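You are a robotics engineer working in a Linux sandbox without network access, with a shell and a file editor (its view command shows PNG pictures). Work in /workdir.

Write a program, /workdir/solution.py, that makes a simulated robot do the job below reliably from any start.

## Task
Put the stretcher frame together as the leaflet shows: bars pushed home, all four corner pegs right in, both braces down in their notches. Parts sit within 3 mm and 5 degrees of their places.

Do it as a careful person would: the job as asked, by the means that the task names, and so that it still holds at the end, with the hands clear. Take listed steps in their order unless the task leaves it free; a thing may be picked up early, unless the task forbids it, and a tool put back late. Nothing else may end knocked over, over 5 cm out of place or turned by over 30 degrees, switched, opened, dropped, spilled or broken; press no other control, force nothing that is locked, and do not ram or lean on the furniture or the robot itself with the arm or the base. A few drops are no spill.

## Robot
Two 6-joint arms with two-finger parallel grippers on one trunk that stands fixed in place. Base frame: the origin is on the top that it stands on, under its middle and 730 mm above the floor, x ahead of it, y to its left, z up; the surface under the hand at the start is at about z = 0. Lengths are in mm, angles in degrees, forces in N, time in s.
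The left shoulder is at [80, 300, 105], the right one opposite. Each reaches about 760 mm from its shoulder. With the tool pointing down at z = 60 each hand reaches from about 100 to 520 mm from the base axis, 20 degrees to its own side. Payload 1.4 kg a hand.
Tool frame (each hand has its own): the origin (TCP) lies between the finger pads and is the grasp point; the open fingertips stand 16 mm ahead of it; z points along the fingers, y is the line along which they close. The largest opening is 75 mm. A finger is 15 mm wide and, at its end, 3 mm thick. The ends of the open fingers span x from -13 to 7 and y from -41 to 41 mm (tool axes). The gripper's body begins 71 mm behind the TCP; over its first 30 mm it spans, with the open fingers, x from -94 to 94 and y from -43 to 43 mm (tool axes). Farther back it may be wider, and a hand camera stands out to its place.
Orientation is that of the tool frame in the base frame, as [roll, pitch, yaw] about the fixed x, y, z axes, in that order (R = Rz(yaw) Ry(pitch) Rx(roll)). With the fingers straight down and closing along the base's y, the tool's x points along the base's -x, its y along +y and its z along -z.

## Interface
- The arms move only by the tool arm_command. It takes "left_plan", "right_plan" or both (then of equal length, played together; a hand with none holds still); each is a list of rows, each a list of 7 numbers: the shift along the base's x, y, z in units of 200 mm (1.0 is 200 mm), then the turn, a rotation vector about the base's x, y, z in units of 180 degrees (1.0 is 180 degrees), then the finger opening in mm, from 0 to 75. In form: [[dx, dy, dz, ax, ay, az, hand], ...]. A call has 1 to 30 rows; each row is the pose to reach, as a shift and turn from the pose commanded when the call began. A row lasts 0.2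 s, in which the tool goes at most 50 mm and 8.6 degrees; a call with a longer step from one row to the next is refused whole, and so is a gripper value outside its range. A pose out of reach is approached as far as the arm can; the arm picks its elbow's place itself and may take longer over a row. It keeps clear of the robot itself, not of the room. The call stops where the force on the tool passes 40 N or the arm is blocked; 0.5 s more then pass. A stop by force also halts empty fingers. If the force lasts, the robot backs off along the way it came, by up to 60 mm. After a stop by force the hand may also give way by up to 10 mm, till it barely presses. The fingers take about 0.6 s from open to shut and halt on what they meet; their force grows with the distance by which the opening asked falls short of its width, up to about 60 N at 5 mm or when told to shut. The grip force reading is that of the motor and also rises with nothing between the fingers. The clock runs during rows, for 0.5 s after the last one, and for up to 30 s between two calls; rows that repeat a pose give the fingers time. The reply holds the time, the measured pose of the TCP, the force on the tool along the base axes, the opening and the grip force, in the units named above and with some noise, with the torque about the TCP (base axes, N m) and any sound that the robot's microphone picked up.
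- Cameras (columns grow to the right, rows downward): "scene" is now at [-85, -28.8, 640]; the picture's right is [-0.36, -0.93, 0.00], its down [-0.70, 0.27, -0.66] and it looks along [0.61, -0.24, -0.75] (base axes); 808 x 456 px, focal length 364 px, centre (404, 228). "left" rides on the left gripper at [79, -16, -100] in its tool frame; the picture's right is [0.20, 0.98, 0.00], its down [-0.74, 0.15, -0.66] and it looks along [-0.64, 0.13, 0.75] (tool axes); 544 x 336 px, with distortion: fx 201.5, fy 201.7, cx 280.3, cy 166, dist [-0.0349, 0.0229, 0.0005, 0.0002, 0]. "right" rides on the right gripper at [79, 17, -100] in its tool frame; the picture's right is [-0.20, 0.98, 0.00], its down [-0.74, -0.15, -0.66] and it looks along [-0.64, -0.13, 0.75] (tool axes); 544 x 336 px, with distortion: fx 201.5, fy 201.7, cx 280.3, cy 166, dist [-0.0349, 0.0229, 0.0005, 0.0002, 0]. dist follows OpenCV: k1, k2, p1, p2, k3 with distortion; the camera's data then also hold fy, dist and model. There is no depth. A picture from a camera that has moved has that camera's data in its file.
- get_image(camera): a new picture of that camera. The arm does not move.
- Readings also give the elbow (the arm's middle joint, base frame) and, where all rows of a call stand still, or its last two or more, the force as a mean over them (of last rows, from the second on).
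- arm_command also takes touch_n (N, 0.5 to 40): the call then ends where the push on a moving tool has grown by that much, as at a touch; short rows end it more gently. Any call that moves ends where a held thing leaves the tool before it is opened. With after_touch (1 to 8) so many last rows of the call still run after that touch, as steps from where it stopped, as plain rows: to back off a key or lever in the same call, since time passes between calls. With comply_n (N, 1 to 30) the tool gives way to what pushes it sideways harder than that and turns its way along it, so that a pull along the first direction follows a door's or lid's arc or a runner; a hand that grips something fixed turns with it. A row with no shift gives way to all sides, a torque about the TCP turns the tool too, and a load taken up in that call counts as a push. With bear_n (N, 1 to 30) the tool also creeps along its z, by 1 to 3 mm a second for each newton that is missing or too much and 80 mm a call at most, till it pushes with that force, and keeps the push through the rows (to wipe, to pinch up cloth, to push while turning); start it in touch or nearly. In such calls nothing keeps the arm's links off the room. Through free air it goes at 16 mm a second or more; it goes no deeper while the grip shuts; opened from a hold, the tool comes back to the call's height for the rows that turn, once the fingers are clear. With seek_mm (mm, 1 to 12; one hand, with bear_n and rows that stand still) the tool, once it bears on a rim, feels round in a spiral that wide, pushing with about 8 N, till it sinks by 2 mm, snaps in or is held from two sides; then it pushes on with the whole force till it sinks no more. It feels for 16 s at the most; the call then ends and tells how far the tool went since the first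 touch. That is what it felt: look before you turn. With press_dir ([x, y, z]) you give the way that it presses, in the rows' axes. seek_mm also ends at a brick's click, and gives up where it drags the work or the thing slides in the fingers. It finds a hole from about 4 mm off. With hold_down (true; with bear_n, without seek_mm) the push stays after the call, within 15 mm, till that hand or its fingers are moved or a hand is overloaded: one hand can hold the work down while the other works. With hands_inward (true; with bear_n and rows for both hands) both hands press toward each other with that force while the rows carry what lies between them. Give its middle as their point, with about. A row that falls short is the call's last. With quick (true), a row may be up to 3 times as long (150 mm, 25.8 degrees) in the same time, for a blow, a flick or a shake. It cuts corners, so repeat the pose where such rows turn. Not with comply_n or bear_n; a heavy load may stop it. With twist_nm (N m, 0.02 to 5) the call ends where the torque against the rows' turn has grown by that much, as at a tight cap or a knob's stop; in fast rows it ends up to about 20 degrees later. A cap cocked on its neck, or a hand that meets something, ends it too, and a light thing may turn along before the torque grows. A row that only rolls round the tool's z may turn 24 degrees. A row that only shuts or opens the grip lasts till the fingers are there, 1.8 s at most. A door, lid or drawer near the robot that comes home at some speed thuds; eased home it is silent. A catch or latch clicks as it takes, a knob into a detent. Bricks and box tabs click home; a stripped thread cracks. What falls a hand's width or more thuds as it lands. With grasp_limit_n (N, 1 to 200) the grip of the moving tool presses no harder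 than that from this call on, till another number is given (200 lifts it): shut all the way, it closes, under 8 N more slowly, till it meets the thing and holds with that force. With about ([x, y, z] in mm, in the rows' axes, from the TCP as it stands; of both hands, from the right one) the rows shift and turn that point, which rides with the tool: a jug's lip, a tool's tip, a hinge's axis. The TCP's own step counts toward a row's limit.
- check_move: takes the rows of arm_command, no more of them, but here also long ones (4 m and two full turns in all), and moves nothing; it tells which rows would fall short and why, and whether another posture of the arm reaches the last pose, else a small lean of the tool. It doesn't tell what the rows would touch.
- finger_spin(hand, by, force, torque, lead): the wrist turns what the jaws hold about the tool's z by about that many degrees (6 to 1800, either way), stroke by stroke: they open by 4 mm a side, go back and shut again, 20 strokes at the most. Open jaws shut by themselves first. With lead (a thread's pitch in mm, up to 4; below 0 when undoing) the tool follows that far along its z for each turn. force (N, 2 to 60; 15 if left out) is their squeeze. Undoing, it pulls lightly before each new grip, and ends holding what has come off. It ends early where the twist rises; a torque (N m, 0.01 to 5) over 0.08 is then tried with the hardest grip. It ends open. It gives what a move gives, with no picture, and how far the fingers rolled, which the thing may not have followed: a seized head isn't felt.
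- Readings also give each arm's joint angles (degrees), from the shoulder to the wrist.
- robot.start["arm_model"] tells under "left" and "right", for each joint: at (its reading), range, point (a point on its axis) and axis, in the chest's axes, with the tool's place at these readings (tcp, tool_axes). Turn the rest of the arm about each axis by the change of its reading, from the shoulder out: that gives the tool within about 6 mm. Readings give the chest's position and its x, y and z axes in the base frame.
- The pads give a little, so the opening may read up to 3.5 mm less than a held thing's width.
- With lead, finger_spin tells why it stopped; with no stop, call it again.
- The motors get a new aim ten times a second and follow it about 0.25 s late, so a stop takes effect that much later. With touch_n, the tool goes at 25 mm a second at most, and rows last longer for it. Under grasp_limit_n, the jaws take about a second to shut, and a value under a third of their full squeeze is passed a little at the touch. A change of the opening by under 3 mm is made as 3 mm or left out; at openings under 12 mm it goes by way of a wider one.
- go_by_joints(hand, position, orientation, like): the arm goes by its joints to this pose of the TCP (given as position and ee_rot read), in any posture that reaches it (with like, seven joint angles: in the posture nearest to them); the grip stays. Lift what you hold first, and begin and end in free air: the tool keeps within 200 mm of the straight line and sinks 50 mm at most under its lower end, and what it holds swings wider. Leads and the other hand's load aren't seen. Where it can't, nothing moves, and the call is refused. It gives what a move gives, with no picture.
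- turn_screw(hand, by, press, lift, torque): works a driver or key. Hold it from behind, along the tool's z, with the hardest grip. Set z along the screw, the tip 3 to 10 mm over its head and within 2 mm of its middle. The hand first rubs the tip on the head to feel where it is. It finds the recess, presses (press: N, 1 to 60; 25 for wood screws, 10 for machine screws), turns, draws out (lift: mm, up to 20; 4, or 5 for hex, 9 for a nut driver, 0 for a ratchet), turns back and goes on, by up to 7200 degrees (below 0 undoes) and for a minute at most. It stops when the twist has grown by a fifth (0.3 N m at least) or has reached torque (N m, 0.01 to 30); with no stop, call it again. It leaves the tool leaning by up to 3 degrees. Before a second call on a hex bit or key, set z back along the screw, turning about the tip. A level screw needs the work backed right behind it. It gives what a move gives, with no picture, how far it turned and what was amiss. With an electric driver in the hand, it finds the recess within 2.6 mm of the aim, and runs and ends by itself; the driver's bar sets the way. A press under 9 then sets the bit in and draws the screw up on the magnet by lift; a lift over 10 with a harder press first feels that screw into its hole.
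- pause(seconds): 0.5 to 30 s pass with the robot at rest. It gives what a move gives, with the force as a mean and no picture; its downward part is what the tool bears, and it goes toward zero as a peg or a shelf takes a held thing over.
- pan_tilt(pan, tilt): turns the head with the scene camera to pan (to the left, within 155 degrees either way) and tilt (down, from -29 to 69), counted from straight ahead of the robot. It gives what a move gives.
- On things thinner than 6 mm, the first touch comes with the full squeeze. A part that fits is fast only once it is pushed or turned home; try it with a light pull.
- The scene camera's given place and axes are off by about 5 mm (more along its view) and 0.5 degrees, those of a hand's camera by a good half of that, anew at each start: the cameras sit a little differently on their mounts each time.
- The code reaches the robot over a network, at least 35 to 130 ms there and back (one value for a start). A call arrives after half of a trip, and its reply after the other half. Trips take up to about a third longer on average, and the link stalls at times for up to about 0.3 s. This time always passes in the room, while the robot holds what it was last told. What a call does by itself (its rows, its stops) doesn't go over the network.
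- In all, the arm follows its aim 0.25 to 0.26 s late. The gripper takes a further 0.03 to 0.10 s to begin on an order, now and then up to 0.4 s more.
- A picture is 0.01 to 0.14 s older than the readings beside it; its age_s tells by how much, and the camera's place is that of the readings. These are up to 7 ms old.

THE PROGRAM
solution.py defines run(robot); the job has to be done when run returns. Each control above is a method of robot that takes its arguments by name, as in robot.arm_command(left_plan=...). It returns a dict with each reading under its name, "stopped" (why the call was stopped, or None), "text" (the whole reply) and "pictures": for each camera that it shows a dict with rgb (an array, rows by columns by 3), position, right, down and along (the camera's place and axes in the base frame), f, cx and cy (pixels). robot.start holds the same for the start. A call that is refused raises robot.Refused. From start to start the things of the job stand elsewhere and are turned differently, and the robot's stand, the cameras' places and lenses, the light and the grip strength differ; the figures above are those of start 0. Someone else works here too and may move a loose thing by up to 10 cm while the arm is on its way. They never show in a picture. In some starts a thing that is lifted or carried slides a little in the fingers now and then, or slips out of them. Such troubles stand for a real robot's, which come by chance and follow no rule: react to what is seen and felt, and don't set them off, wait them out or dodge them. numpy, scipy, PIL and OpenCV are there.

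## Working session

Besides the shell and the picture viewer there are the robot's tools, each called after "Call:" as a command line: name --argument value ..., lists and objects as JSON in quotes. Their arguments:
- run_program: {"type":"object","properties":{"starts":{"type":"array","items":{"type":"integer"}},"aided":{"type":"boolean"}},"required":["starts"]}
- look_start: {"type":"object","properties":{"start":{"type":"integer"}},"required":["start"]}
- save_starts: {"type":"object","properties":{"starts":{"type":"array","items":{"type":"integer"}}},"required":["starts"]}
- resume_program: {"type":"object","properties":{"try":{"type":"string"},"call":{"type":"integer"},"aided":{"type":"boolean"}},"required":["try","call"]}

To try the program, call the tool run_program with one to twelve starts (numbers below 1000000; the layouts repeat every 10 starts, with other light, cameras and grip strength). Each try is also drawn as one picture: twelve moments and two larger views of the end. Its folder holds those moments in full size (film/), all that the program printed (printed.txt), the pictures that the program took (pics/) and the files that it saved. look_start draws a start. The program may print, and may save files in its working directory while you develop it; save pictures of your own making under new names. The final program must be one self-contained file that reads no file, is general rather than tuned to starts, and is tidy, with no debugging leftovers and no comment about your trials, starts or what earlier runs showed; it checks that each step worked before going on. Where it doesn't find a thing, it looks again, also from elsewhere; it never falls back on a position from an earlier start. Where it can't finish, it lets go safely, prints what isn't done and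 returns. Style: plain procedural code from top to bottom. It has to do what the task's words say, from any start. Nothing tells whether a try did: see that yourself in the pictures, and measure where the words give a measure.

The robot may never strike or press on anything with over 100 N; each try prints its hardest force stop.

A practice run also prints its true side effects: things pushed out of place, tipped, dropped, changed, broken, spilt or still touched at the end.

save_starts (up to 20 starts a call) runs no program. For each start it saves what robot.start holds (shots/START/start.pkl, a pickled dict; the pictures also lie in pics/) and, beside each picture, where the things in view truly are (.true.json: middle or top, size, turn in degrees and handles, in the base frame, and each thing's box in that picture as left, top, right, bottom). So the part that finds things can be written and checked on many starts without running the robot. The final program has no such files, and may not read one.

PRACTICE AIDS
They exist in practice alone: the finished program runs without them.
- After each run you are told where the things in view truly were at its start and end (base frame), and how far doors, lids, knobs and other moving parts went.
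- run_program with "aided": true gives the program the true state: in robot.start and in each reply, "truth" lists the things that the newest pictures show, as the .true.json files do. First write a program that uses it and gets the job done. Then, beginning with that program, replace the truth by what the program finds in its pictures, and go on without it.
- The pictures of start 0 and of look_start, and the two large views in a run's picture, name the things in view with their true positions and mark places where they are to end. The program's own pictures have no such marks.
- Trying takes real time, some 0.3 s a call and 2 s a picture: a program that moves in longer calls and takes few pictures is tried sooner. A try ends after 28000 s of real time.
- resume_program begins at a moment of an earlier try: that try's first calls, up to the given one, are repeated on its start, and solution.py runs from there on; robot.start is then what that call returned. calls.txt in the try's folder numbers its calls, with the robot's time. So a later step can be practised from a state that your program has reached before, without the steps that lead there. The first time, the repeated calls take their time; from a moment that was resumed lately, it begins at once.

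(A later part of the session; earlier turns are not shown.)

Call:
run_program --starts '[119,120,121,122,123,124,126,127,128,129,130,135]'

```text
start 119: the program ran to its end; ended at 1061 s after 650 calls; force stops 0; side effects: none; picture: runs/053_start119/film.png
truly, at the start (base frame, mm): long stretcher bar middle [250.0, -305.0, 23.0], turned 90.0 degrees; long stretcher bar middle [375.0, -680.0, 23.0], turned -179.0 degrees; short stretcher bar middle [385.0, -530.0, 23.0], turned 88.0 degrees; short stretcher bar middle [365.0, -80.0, 23.0], turned 92.0 degrees; short cross brace middle [375.0, -605.0, 18.0], turned 180.0 degrees; long cross brace middle [375.0, -5.0, 18.0], turned 180.0 degrees; corner peg middle [460.0, 80.0, 32.0], turned 90.0 degrees; corner peg middle [410.0, 80.0, 32.0], turned 90.0 degrees; corner peg middle [360.0, 80.0, 32.0], turned 90.0 degrees; corner peg middle [310.0, 80.0, 32.0], turned 90.0 degrees; leaflet middle [45.0, -662.0, 133.0], turned 88.0 degrees; peg holder middle [385.0, 80.0, 24.0], turned 90.0 degrees; work board middle [375.0, -305.0, 6.0], turned 90.0 degrees
truly, at the end (base frame, mm): long stretcher bar middle [249.0, -307.0, 23.0], turned 90.0 degrees; long stretcher bar middle [454.0, -307.0, 23.0], turned 90.0 degrees; short stretcher bar middle [351.0, -439.0, 23.0], turned 90.0 degrees; short stretcher bar middle [351.0, -175.0, 23.0], turned 90.0 degrees; short cross brace middle [351.0, -307.0, 28.0], turned -180.0 degrees; long cross brace middle [351.0, -308.0, 28.0], turned 90.0 degrees; corner peg middle [453.0, -438.0, 30.0], turned 25.0 degrees; corner peg middle [453.0, -175.0, 30.0], turned 59.0 degrees; corner peg middle [249.0, -439.0, 30.0], turned 2.0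 degrees; corner peg middle [250.0, -175.0, 30.0], turned 68.0 degrees; peg holder middle [388.0, 82.0, 24.0], turned 89.0 degrees; work board middle [375.0, -305.0, 6.0], turned 90.0 degrees; leaflet middle [45.0, -662.0, 133.0], turned 88.0 degrees
Trouble: the right arm stopped: what it held has slipped out
The frame is together.

start 120: the program ran to its end; ended at 855 s after 524 calls; force stops 0; side effects: none; picture: runs/053_start120/film.png
truly, at the start (base frame, mm): long stretcher bar middle [250.0, -305.0, 23.0], turned 90.0 degrees; long stretcher bar middle [375.0, -680.0, 23.0], turned -179.0 degrees; short stretcher bar middle [385.0, -530.0, 23.0], turned 88.0 degrees; short stretcher bar middle [365.0, -80.0, 23.0], turned 92.0 degrees; short cross brace middle [375.0, -605.0, 18.0], turned 180.0 degrees; long cross brace middle [375.0, -5.0, 18.0], turned 180.0 degrees; corner peg middle [460.0, 80.0, 32.0], turned 90.0 degrees; corner peg middle [410.0, 80.0, 32.0], turned 90.0 degrees; corner peg middle [360.0, 80.0, 32.0], turned 90.0 degrees; corner peg middle [310.0, 80.0, 32.0], turned 90.0 degrees; leaflet middle [17.0, -629.0, 133.0], turned 89.0 degrees; peg holder middle [385.0, 80.0, 24.0], turned 90.0 degrees; work board middle [375.0, -305.0, 6.0], turned 90.0 degrees
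truly, at the end (base frame, mm): long stretcher bar middle [249.0, -306.0, 23.0], turned 91.0 degrees; long stretcher bar middle [453.0, -304.0, 23.0], turned 91.0 degrees; short stretcher bar middle [352.0, -437.0, 23.0], turned 91.0 degrees; short stretcher bar middle [350.0, -172.0, 23.0], turned 91.0 degrees; short cross brace middle [351.0, -305.0, 28.0], turned -179.0 degrees; long cross brace middle [351.0, -306.0, 28.0], turned 91.0 degrees; corner peg middle [454.0, -436.0, 30.0], turned 27.0 degrees; corner peg middle [452.0, -172.0, 30.0], turned 60.0 degrees; corner peg middle [251.0, -438.0, 30.0], turned 4.0 degrees; corner peg middle [248.0, -174.0, 30.0], turned 75.0 degrees; peg holder middle [388.0, 82.0, 24.0], turned 90.0 degrees; work board middle [375.0, -305.0, 6.0], turned 90.0 degrees; leaflet middle [17.0, -629.0, 133.0], turned 89.0 degrees
The frame is together.

start 121: the program ran to its end; ended at 1116 s after 683 calls; force stops 0; side effects: none; picture: runs/053_start121/film.png
truly, at the start (base frame, mm): long stretcher bar middle [251.0, -314.0, 23.0], turned 89.0 degrees; long stretcher bar middle [369.0, -691.0, 23.0], turned 180.0 degrees; short stretcher bar middle [382.0, -542.0, 23.0], turned 87.0 degrees; short stretcher bar middle [371.0, -91.0, 23.0], turned 91.0 degrees; short cross brace middle [371.0, -616.0, 18.0], turned 179.0 degrees; long cross brace middle [382.0, -16.0, 18.0], turned 179.0 degrees; corner peg middle [469.0, 67.0, 32.0], turned 89.0 degrees; corner peg middle [419.0, 68.0, 32.0], turned 89.0 degrees; corner peg middle [369.0, 69.0, 32.0], turned 89.0 degrees; corner peg middle [319.0, 70.0, 32.0], turned 89.0 degrees; work board middle [376.0, -316.0, 6.0], turned 89.0 degrees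; peg holder middle [394.0, 68.0, 24.0], turned 89.0 degrees
truly, at the end (base frame, mm): long stretcher bar middle [250.0, -316.0, 23.0], turned 89.0 degrees; long stretcher bar middle [454.0, -318.0, 23.0], turned 89.0 degrees; short stretcher bar middle [350.0, -449.0, 23.0], turned 89.0 degrees; short stretcher bar middle [353.0, -185.0, 23.0], turned 89.0 degrees; short cross brace middle [352.0, -317.0, 28.0], turned 179.0 degrees; long cross brace middle [351.0, -317.0, 28.0], turned 89.0 degrees; corner peg middle [452.0, -450.0, 30.0], turned 21.0 degrees; corner peg middle [455.0, -186.0, 30.0], turned 69.0 degrees; corner peg middle [248.0, -448.0, 30.0], turned 0.0 degrees; corner peg middle [251.0, -184.0, 30.0], turned 74.0 degrees; peg holder middle [398.0, 69.0, 24.0], turned 89.0 degrees; work board middle [376.0, -316.0, 6.0], turned 89.0 degrees; leaflet middle [24.0, -613.0, 133.0], turned 89.0 degrees
The frame is together.

start 122: the program ran to its end; ended at 992 s after 585 calls; force stops 0; side effects: none; picture: runs/053_start122/film.png
truly, at the start (base frame, mm): long stretcher bar middle [254.0, -312.0, 23.0], turned 90.0 degrees; long stretcher bar middle [382.0, -686.0, 23.0], turned -179.0 degrees; short stretcher bar middle [391.0, -536.0, 23.0], turned 88.0 degrees; short stretcher bar middle [368.0, -86.0, 23.0], turned 92.0 degrees; short cross brace middle [381.0, -611.0, 18.0], turned -180.0 degrees; long cross brace middle [377.0, -11.0, 18.0], turned -180.0 degrees; corner peg middle [462.0, 75.0, 32.0], turned 90.0 degrees; corner peg middle [412.0, 75.0, 32.0], turned 90.0 degrees; corner peg middle [362.0, 74.0, 32.0], turned 90.0 degrees; corner peg middle [312.0, 74.0, 32.0], turned 90.0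 degrees; work board middle [379.0, -311.0, 6.0], turned 90.0 degrees; peg holder middle [387.0, 74.0, 24.0], turned 90.0 degrees
truly, at the end (base frame, mm): long stretcher bar middle [253.0, -313.0, 23.0], turned 90.0 degrees; long stretcher bar middle [458.0, -312.0, 23.0], turned 90.0 degrees; short stretcher bar middle [357.0, -444.0, 23.0], turned 90.0 degrees; short stretcher bar middle [355.0, -181.0, 23.0], turned 90.0 degrees; short cross brace middle [356.0, -313.0, 28.0], turned -180.0 degrees; long cross brace middle [357.0, -313.0, 28.0], turned 90.0 degrees; corner peg middle [459.0, -444.0, 30.0], turned 28.0 degrees; corner peg middle [457.0, -180.0, 30.0], turned 62.0 degrees; corner peg middle [255.0, -445.0, 30.0], turned 6.0 degrees; corner peg middle [253.0, -181.0, 30.0], turned 75.0 degrees; peg holder middle [389.0, 76.0, 24.0], turned 91.0 degrees; work board middle [379.0, -311.0, 6.0], turned 90.0 degrees; leaflet middle [45.0, -623.0, 133.0], turned 84.0 degrees
The frame is together.

start 123: the program ran to its end; ended at 942 s after 560 calls; force stops 0; side effects: none; picture: runs/053_start123/film.png
truly, at the start (base frame, mm): long stretcher bar middle [250.0, -305.0, 23.0], turned 90.0 degrees; long stretcher bar middle [375.0, -680.0, 23.0], turned -179.0 degrees; short stretcher bar middle [385.0, -530.0, 23.0], turned 88.0 degrees; short stretcher bar middle [365.0, -80.0, 23.0], turned 92.0 degrees; short cross brace middle [375.0, -605.0, 18.0], turned 180.0 degrees; long cross brace middle [375.0, -5.0, 18.0], turned 180.0 degrees; corner peg middle [460.0, 80.0, 32.0], turned 90.0 degrees; corner peg middle [410.0, 80.0, 32.0], turned 90.0 degrees; corner peg middle [360.0, 80.0, 32.0], turned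 90.0 degrees; corner peg middle [310.0, 80.0, 32.0], turned 90.0 degrees; work board middle [375.0, -305.0, 6.0], turned 90.0 degrees; peg holder middle [385.0, 80.0, 24.0], turned 90.0 degrees
truly, at the end (base frame, mm): long stretcher bar middle [249.0, -306.0, 23.0], turned 90.0 degrees; long stretcher bar middle [454.0, -305.0, 23.0], turned 90.0 degrees; short stretcher bar middle [351.0, -438.0, 23.0], turned 90.0 degrees; short stretcher bar middle [350.0, -173.0, 23.0], turned 90.0 degrees; short cross brace middle [351.0, -306.0, 28.0], turned -180.0 degrees; long cross brace middle [351.0, -306.0, 28.0], turned 90.0 degrees; corner peg middle [454.0, -437.0, 30.0], turned 22.0 degrees; corner peg middle [453.0, -173.0, 30.0], turned 69.0 degrees; corner peg middle [250.0, -438.0, 30.0], turned 3.0 degrees; corner peg middle [249.0, -174.0, 30.0], turned 75.0 degrees; peg holder middle [391.0, 84.0, 24.0], turned 89.0 degrees; work board middle [375.0, -305.0, 6.0], turned 90.0 degrees; leaflet middle [65.0, -661.0, 133.0], turned 95.0 degrees
Trouble: the long brace isn't where it was
The frame is together.

start 124: the program ran to its end; ended at 1062 s after 634 calls; force stops 0; side effects: none; picture: runs/053_start124/film.png
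truly, at the start (base frame, mm): long stretcher bar middle [250.0, -305.0, 23.0], turned 90.0 degrees; long stretcher bar middle [375.0, -680.0, 23.0], turned -179.0 degrees; short stretcher bar middle [385.0, -530.0, 23.0], turned 88.0 degrees; short stretcher bar middle [365.0, -80.0, 23.0], turned 92.0 degrees; short cross brace middle [375.0, -605.0, 18.0], turned 180.0 degrees; long cross brace middle [375.0, -5.0, 18.0], turned 180.0 degrees; corner peg middle [460.0, 80.0, 32.0], turned 90.0 degrees; corner peg middle [410.0, 80.0, 32.0], turned 90.0 degrees; corner peg middle [360.0, 80.0, 32.0], turned 90.0 degrees; corner peg middle [310.0, 80.0, 32.0], turned 90.0 degrees; work board middle [375.0, -305.0, 6.0], turned 90.0 degrees; peg holder middle [385.0, 80.0, 24.0], turned 90.0 degrees
truly, at the end (base frame, mm): long stretcher bar middle [249.0, -307.0, 23.0], turned 91.0 degrees; long stretcher bar middle [454.0, -305.0, 23.0], turned 91.0 degrees; short stretcher bar middle [353.0, -438.0, 23.0], turned 91.0 degrees; short stretcher bar middle [351.0, -174.0, 23.0], turned 91.0 degrees; short cross brace middle [352.0, -306.0, 28.0], turned -179.0 degrees; long cross brace middle [352.0, -305.0, 28.0], turned 90.0 degrees; corner peg middle [455.0, -437.0, 30.0], turned 20.0 degrees; corner peg middle [452.0, -173.0, 30.0], turned 60.0 degrees; corner peg middle [251.0, -439.0, 30.0], turned 15.0 degrees; corner peg middle [248.0, -175.0, 30.0], turned 75.0 degrees; peg holder middle [387.0, 81.0, 24.0], turned 90.0 degrees; work board middle [375.0, -305.0, 6.0], turned 90.0 degrees; leaflet middle [23.0, -642.0, 133.0], turned 96.0 degrees
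The frame is together.

start 126: the program ran to its end; ended at 1025 s after 626 calls; force stops 0; side effects: none; picture: runs/053_start126/film.png
truly, at the start (base frame, mm): long stretcher bar middle [249.0, -296.0, 23.0], turned 91.0 degrees; long stretcher bar middle [380.0, -669.0, 23.0], turned -178.0 degrees; short stretcher bar middle [387.0, -519.0, 23.0], turned 89.0 degrees; short stretcher bar middle [360.0, -69.0, 23.0], turned 93.0 degrees; short cross brace middle [379.0, -594.0, 18.0], turned -179.0 degrees; long cross brace middle [369.0, 6.0, 18.0], turned -179.0 degrees; corner peg middle [452.0, 93.0, 32.0], turned 91.0 degrees; corner peg middle [402.0, 92.0, 32.0], turned 91.0 degrees; corner peg middle [352.0, 91.0, 32.0], turned 91.0 degrees; corner peg middle [302.0, 90.0, 32.0], turned 91.0 degrees; work board middle [374.0, -294.0, 6.0], turned 91.0 degrees; peg holder middle [377.0, 91.0, 24.0], turned 91.0 degrees
truly, at the end (base frame, mm): long stretcher bar middle [245.0, -295.0, 23.0], turned 91.0 degrees; long stretcher bar middle [449.0, -292.0, 23.0], turned 91.0 degrees; short stretcher bar middle [349.0, -425.0, 23.0], turned 91.0 degrees; short stretcher bar middle [346.0, -161.0, 23.0], turned 91.0 degrees; short cross brace middle [347.0, -294.0, 28.0], turned -179.0 degrees; long cross brace middle [347.0, -294.0, 28.0], turned 91.0 degrees; corner peg middle [451.0, -424.0, 30.0], turned 29.0 degrees; corner peg middle [448.0, -160.0, 30.0], turned 64.0 degrees; corner peg middle [247.0, -427.0, 30.0], turned 4.0 degrees; corner peg middle [244.0, -162.0, 30.0], turned 71.0 degrees; peg holder middle [380.0, 93.0, 24.0], turned 91.0 degrees; work board middle [374.0, -294.0, 6.0], turned 91.0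 degrees; leaflet middle [39.0, -645.0, 133.0], turned 84.0 degrees
Trouble: the short bar isn't where it was
The frame is together.

start 127: the program ran to its end; ended at 974 s after 591 calls; force stops 0; side effects: none; picture: runs/053_start127/film.png
truly, at the start (base frame, mm): long stretcher bar middle [247.0, -304.0, 23.0], turned 90.0 degrees; long stretcher bar middle [372.0, -679.0, 23.0], turned -179.0 degrees; short stretcher bar middle [382.0, -529.0, 23.0], turned 88.0 degrees; short stretcher bar middle [363.0, -79.0, 23.0], turned 92.0 degrees; short cross brace middle [372.0, -604.0, 18.0], turned 180.0 degrees; long cross brace middle [373.0, -4.0, 18.0], turned 180.0 degrees; corner peg middle [458.0, 80.0, 32.0], turned 90.0 degrees; corner peg middle [408.0, 81.0, 32.0], turned 90.0 degrees; corner peg middle [358.0, 81.0, 32.0], turned 90.0 degrees; corner peg middle [308.0, 81.0, 32.0], turned 90.0 degrees; leaflet middle [29.0, -624.0, 133.0], turned 78.0 degrees; peg holder middle [383.0, 81.0, 24.0], turned 90.0 degrees; work board middle [372.0, -304.0, 6.0], turned 90.0 degrees
truly, at the end (base frame, mm): long stretcher bar middle [247.0, -306.0, 23.0], turned 90.0 degrees; long stretcher bar middle [451.0, -305.0, 23.0], turned 90.0 degrees; short stretcher bar middle [350.0, -437.0, 23.0], turned 90.0 degrees; short stretcher bar middle [348.0, -173.0, 23.0], turned 90.0 degrees; short cross brace middle [349.0, -306.0, 28.0], turned -180.0 degrees; long cross brace middle [349.0, -306.0, 28.0], turned 90.0 degrees; corner peg middle [452.0, -437.0, 30.0], turned 25.0 degrees; corner peg middle [450.0, -173.0, 30.0], turned 61.0 degrees; corner peg middle [248.0, -438.0, 30.0], turned 4.0 degrees; corner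 peg middle [246.0, -174.0, 30.0], turned 69.0 degrees; peg holder middle [386.0, 83.0, 24.0], turned 89.0 degrees; work board middle [372.0, -304.0, 6.0], turned 90.0 degrees; leaflet middle [29.0, -624.0, 133.0], turned 78.0 degrees
The frame is together.

start 128: the program ran to its end; ended at 1175 s after 679 calls; force stops 0; side effects: none; picture: runs/053_start128/film.png
truly, at the start (base frame, mm): long stretcher bar middle [296.0, -297.0, 23.0], turned 90.0 degrees; long stretcher bar middle [424.0, -671.0, 23.0], turned -179.0 degrees; short stretcher bar middle [433.0, -521.0, 23.0], turned 88.0 degrees; short stretcher bar middle [410.0, -71.0, 23.0], turned 92.0 degrees; short cross brace middle [424.0, -596.0, 18.0], turned -180.0 degrees; long cross brace middle [419.0, 4.0, 18.0], turned -180.0 degrees; corner peg middle [503.0, 89.0, 32.0], turned 90.0 degrees; corner peg middle [453.0, 89.0, 32.0], turned 90.0 degrees; corner peg middle [403.0, 89.0, 32.0], turned 90.0 degrees; corner peg middle [353.0, 88.0, 32.0], turned 90.0 degrees; leaflet middle [65.0, -634.0, 133.0], turned 94.0 degrees; peg holder middle [428.0, 89.0, 24.0], turned 90.0 degrees; work board middle [421.0, -296.0, 6.0], turned 90.0 degrees; tape measure middle [-145.0, -885.0, 33.0], turned -70.0 degrees
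truly, at the end (base frame, mm): long stretcher bar middle [295.0, -298.0, 23.0], turned 90.0 degrees; long stretcher bar middle [500.0, -298.0, 23.0], turned 90.0 degrees; short stretcher bar middle [398.0, -430.0, 23.0], turned 90.0 degrees; short stretcher bar middle [398.0, -166.0, 23.0], turned 90.0 degrees; short cross brace middle [398.0, -298.0, 28.0], turned -180.0 degrees; long cross brace middle [398.0, -299.0, 28.0], turned 90.0 degrees; corner peg middle [500.0, -429.0, 30.0], turned 39.0 degrees; corner peg middle [500.0, -166.0, 30.0], turned 61.0 degrees; corner peg middle [296.0, -430.0, 30.0], turned 14.0 degrees; corner peg middle [296.0, -166.0, 30.0], turned 75.0 degrees; peg holder middle [429.0, 90.0, 24.0], turned 91.0 degrees; leaflet middle [65.0, -634.0, 133.0], turned 94.0 degrees; work board middle [421.0, -296.0, 6.0], turned 90.0 degrees
The frame is together.

start 129: the program ran to its end; ended at 1087 s after 686 calls; force stops 0; side effects: none; picture: runs/053_start129/film.png
truly, at the start (base frame, mm): long stretcher bar middle [250.0, -305.0, 23.0], turned 90.0 degrees; long stretcher bar middle [375.0, -680.0, 23.0], turned -179.0 degrees; short stretcher bar middle [385.0, -530.0, 23.0], turned 88.0 degrees; short stretcher bar middle [365.0, -80.0, 23.0], turned 92.0 degrees; short cross brace middle [375.0, -605.0, 18.0], turned 180.0 degrees; long cross brace middle [375.0, -5.0, 18.0], turned 180.0 degrees; corner peg middle [460.0, 80.0, 32.0], turned 90.0 degrees; corner peg middle [410.0, 80.0, 32.0], turned 90.0 degrees; corner peg middle [360.0, 80.0, 32.0], turned 90.0 degrees; corner peg middle [310.0, 80.0, 32.0], turned 90.0 degrees; leaflet middle [45.0, -662.0, 133.0], turned 88.0 degrees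; peg holder middle [385.0, 80.0, 24.0], turned 90.0 degrees; work board middle [375.0, -305.0, 6.0], turned 90.0 degrees
truly, at the end (base frame, mm): long stretcher bar middle [247.0, -305.0, 23.0], turned 90.0 degrees; long stretcher bar middle [452.0, -306.0, 23.0], turned 90.0 degrees; short stretcher bar middle [349.0, -437.0, 23.0], turned 90.0 degrees; short stretcher bar middle [350.0, -173.0, 23.0], turned 90.0 degrees; short cross brace middle [350.0, -306.0, 28.0], turned 180.0 degrees; long cross brace middle [350.0, -306.0, 28.0], turned 90.0 degrees; corner peg middle [451.0, -437.0, 30.0], turned 26.0 degrees; corner peg middle [452.0, -173.0, 30.0], turned 56.0 degrees; corner peg middle [247.0, -437.0, 30.0], turned 5.0 degrees; corner peg middle [248.0, -173.0, 30.0], turned 75.0 degrees; peg holder middle [385.0, 81.0, 24.0], turned 89.0 degrees; work board middle [375.0, -305.0, 6.0], turned 90.0 degrees; leaflet middle [45.0, -662.0, 133.0], turned 88.0 degrees
The frame is together.

start 130: the program ran to its end; ended at 961 s after 557 calls; force stops 0; side effects: none; picture: runs/053_start130/film.png
truly, at the start (base frame, mm): long stretcher bar middle [250.0, -305.0, 23.0], turned 90.0 degrees; long stretcher bar middle [375.0, -680.0, 23.0], turned -179.0 degrees; short stretcher bar middle [385.0, -530.0, 23.0], turned 88.0 degrees; short stretcher bar middle [365.0, -80.0, 23.0], turned 92.0 degrees; short cross brace middle [375.0, -605.0, 18.0], turned 180.0 degrees; long cross brace middle [375.0, -5.0, 18.0], turned 180.0 degrees; corner peg middle [460.0, 80.0, 32.0], turned 90.0 degrees; corner peg middle [410.0, 80.0, 32.0], turned 90.0 degrees; corner peg middle [360.0, 80.0, 32.0], turned 90.0 degrees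; corner peg middle [310.0, 80.0, 32.0], turned 90.0 degrees; leaflet middle [17.0, -629.0, 133.0], turned 89.0 degrees; peg holder middle [385.0, 80.0, 24.0], turned 90.0 degrees; work board middle [375.0, -305.0, 6.0], turned 90.0 degrees
truly, at the end (base frame, mm): long stretcher bar middle [250.0, -308.0, 23.0], turned 91.0 degrees; long stretcher bar middle [455.0, -306.0, 23.0], turned 91.0 degrees; short stretcher bar middle [354.0, -439.0, 23.0], turned 91.0 degrees; short stretcher bar middle [352.0, -175.0, 23.0], turned 91.0 degrees; short cross brace middle [353.0, -308.0, 28.0], turned -179.0 degrees; long cross brace middle [353.0, -308.0, 28.0], turned 90.0 degrees; corner peg middle [456.0, -438.0, 30.0], turned 22.0 degrees; corner peg middle [453.0, -174.0, 30.0], turned 54.0 degrees; corner peg middle [252.0, -440.0, 30.0], turned 4.0 degrees; corner peg middle [249.0, -176.0, 30.0], turned 75.0 degrees; peg holder middle [387.0, 80.0, 24.0], turned 90.0 degrees; work board middle [375.0, -305.0, 6.0], turned 90.0 degrees; leaflet middle [17.0, -629.0, 133.0], turned 89.0 degrees
The frame is together.

start 135: the program ran to its end; ended at 1054 s after 656 calls; force stops 0; side effects: none; picture: runs/053_start135/film.png
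truly, at the start (base frame, mm): long stretcher bar middle [306.0, -292.0, 23.0], turned 90.0 degrees; long stretcher bar middle [433.0, -666.0, 23.0], turned -179.0 degrees; short stretcher bar middle [442.0, -516.0, 23.0], turned 88.0 degrees; short stretcher bar middle [419.0, -66.0, 23.0], turned 92.0 degrees; short cross brace middle [433.0, -591.0, 18.0], turned -180.0 degrees; long cross brace middle [428.0, 9.0, 18.0], turned -180.0 degrees; corner peg middle [513.0, 94.0, 32.0], turned 90.0 degrees; corner peg middle [463.0, 94.0, 32.0], turned 90.0 degrees; corner peg middle [413.0, 93.0, 32.0], turned 90.0 degrees; corner peg middle [363.0, 93.0, 32.0], turned 90.0 degrees; leaflet middle [83.0, -636.0, 133.0], turned 101.0 degrees; peg holder middle [438.0, 94.0, 24.0], turned 90.0 degrees; work board middle [431.0, -291.0, 6.0], turned 90.0 degrees
truly, at the end (base frame, mm): long stretcher bar middle [277.0, -295.0, 23.0], turned 90.0 degrees; long stretcher bar middle [481.0, -294.0, 23.0], turned 90.0 degrees; short stretcher bar middle [380.0, -426.0, 23.0], turned 90.0 degrees; short stretcher bar middle [379.0, -162.0, 23.0], turned 90.0 degrees; short cross brace middle [379.0, -295.0, 28.0], turned -180.0 degrees; long cross brace middle [379.0, -295.0, 28.0], turned 90.0 degrees; corner peg middle [482.0, -426.0, 30.0], turned 33.0 degrees; corner peg middle [481.0, -162.0, 30.0], turned 67.0 degrees; corner peg middle [278.0, -427.0, 30.0], turned 15.0 degrees; corner peg middle [277.0, -162.0, 30.0], turned 75.0 degrees; peg holder middle [441.0, 95.0, 24.0], turned 90.0 degrees; leaflet middle [83.0, -636.0, 133.0], turned 101.0 degrees; work board middle [431.0, -291.0, 6.0], turned 90.0 degrees
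Trouble: the short bar isn't where it was
Trouble: the right arm stopped: what it held has slipped out
The frame is together.
```

View /workdir/runs/053_start135/film.png

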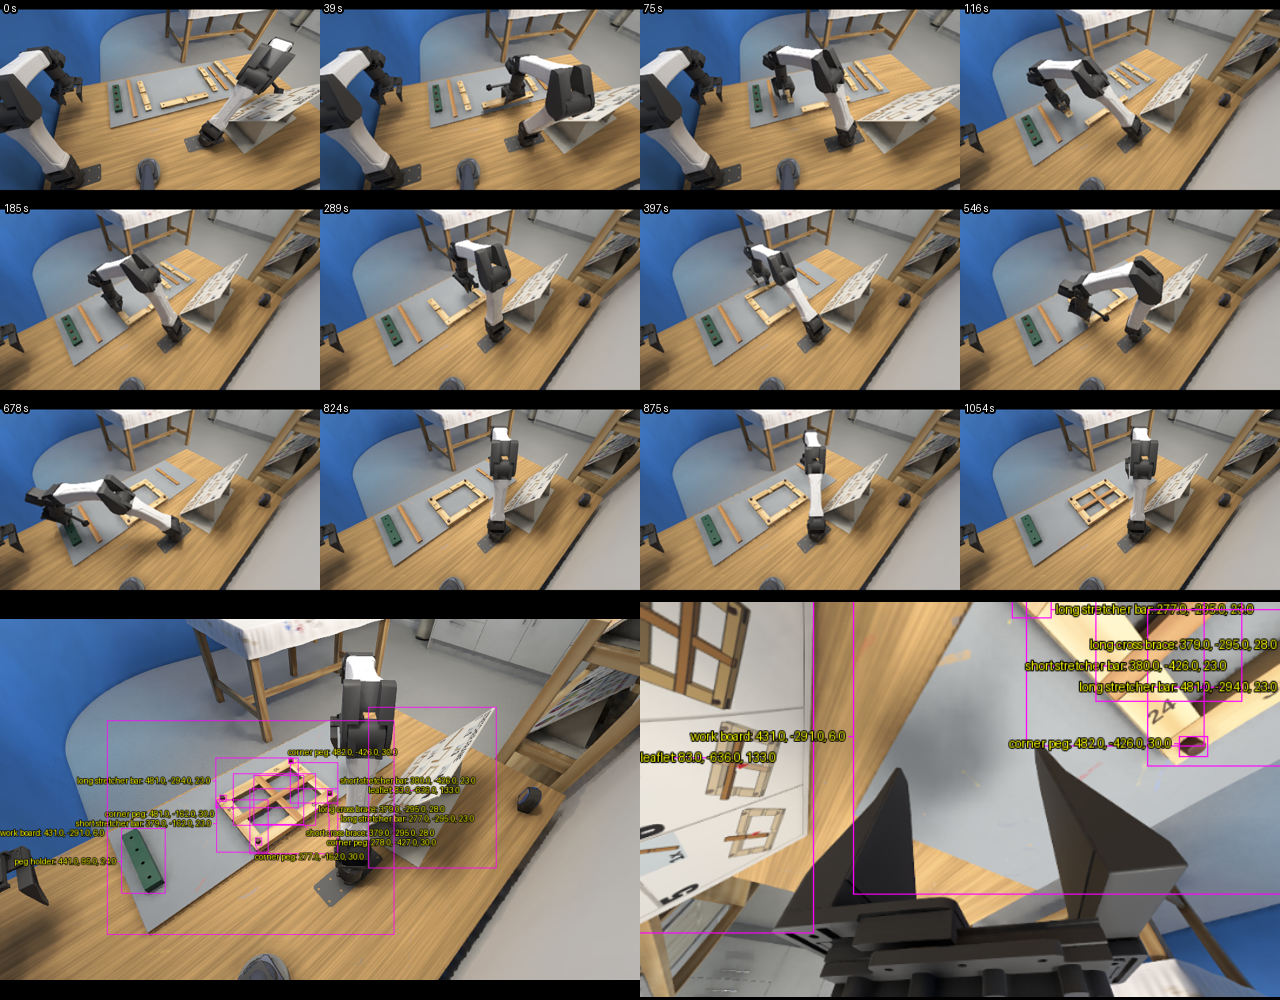

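```bash
cd /workdir && ls runs/053_start135 runs/053_start135/film; cp solution.py bak/solution_053_final.py
```

```text
runs/053_start135:
calls.txt
film
film.png
pics
printed.txt
solution.py

runs/053_start135/film:
00_0s.png
01_39s.png
02_75s.png
03_116s.png
04_185s.png
05_289s.png
06_397s.png
07_546s.png
08_678s.png
09_824s.png
10_875s.png
11_1054s.png
```

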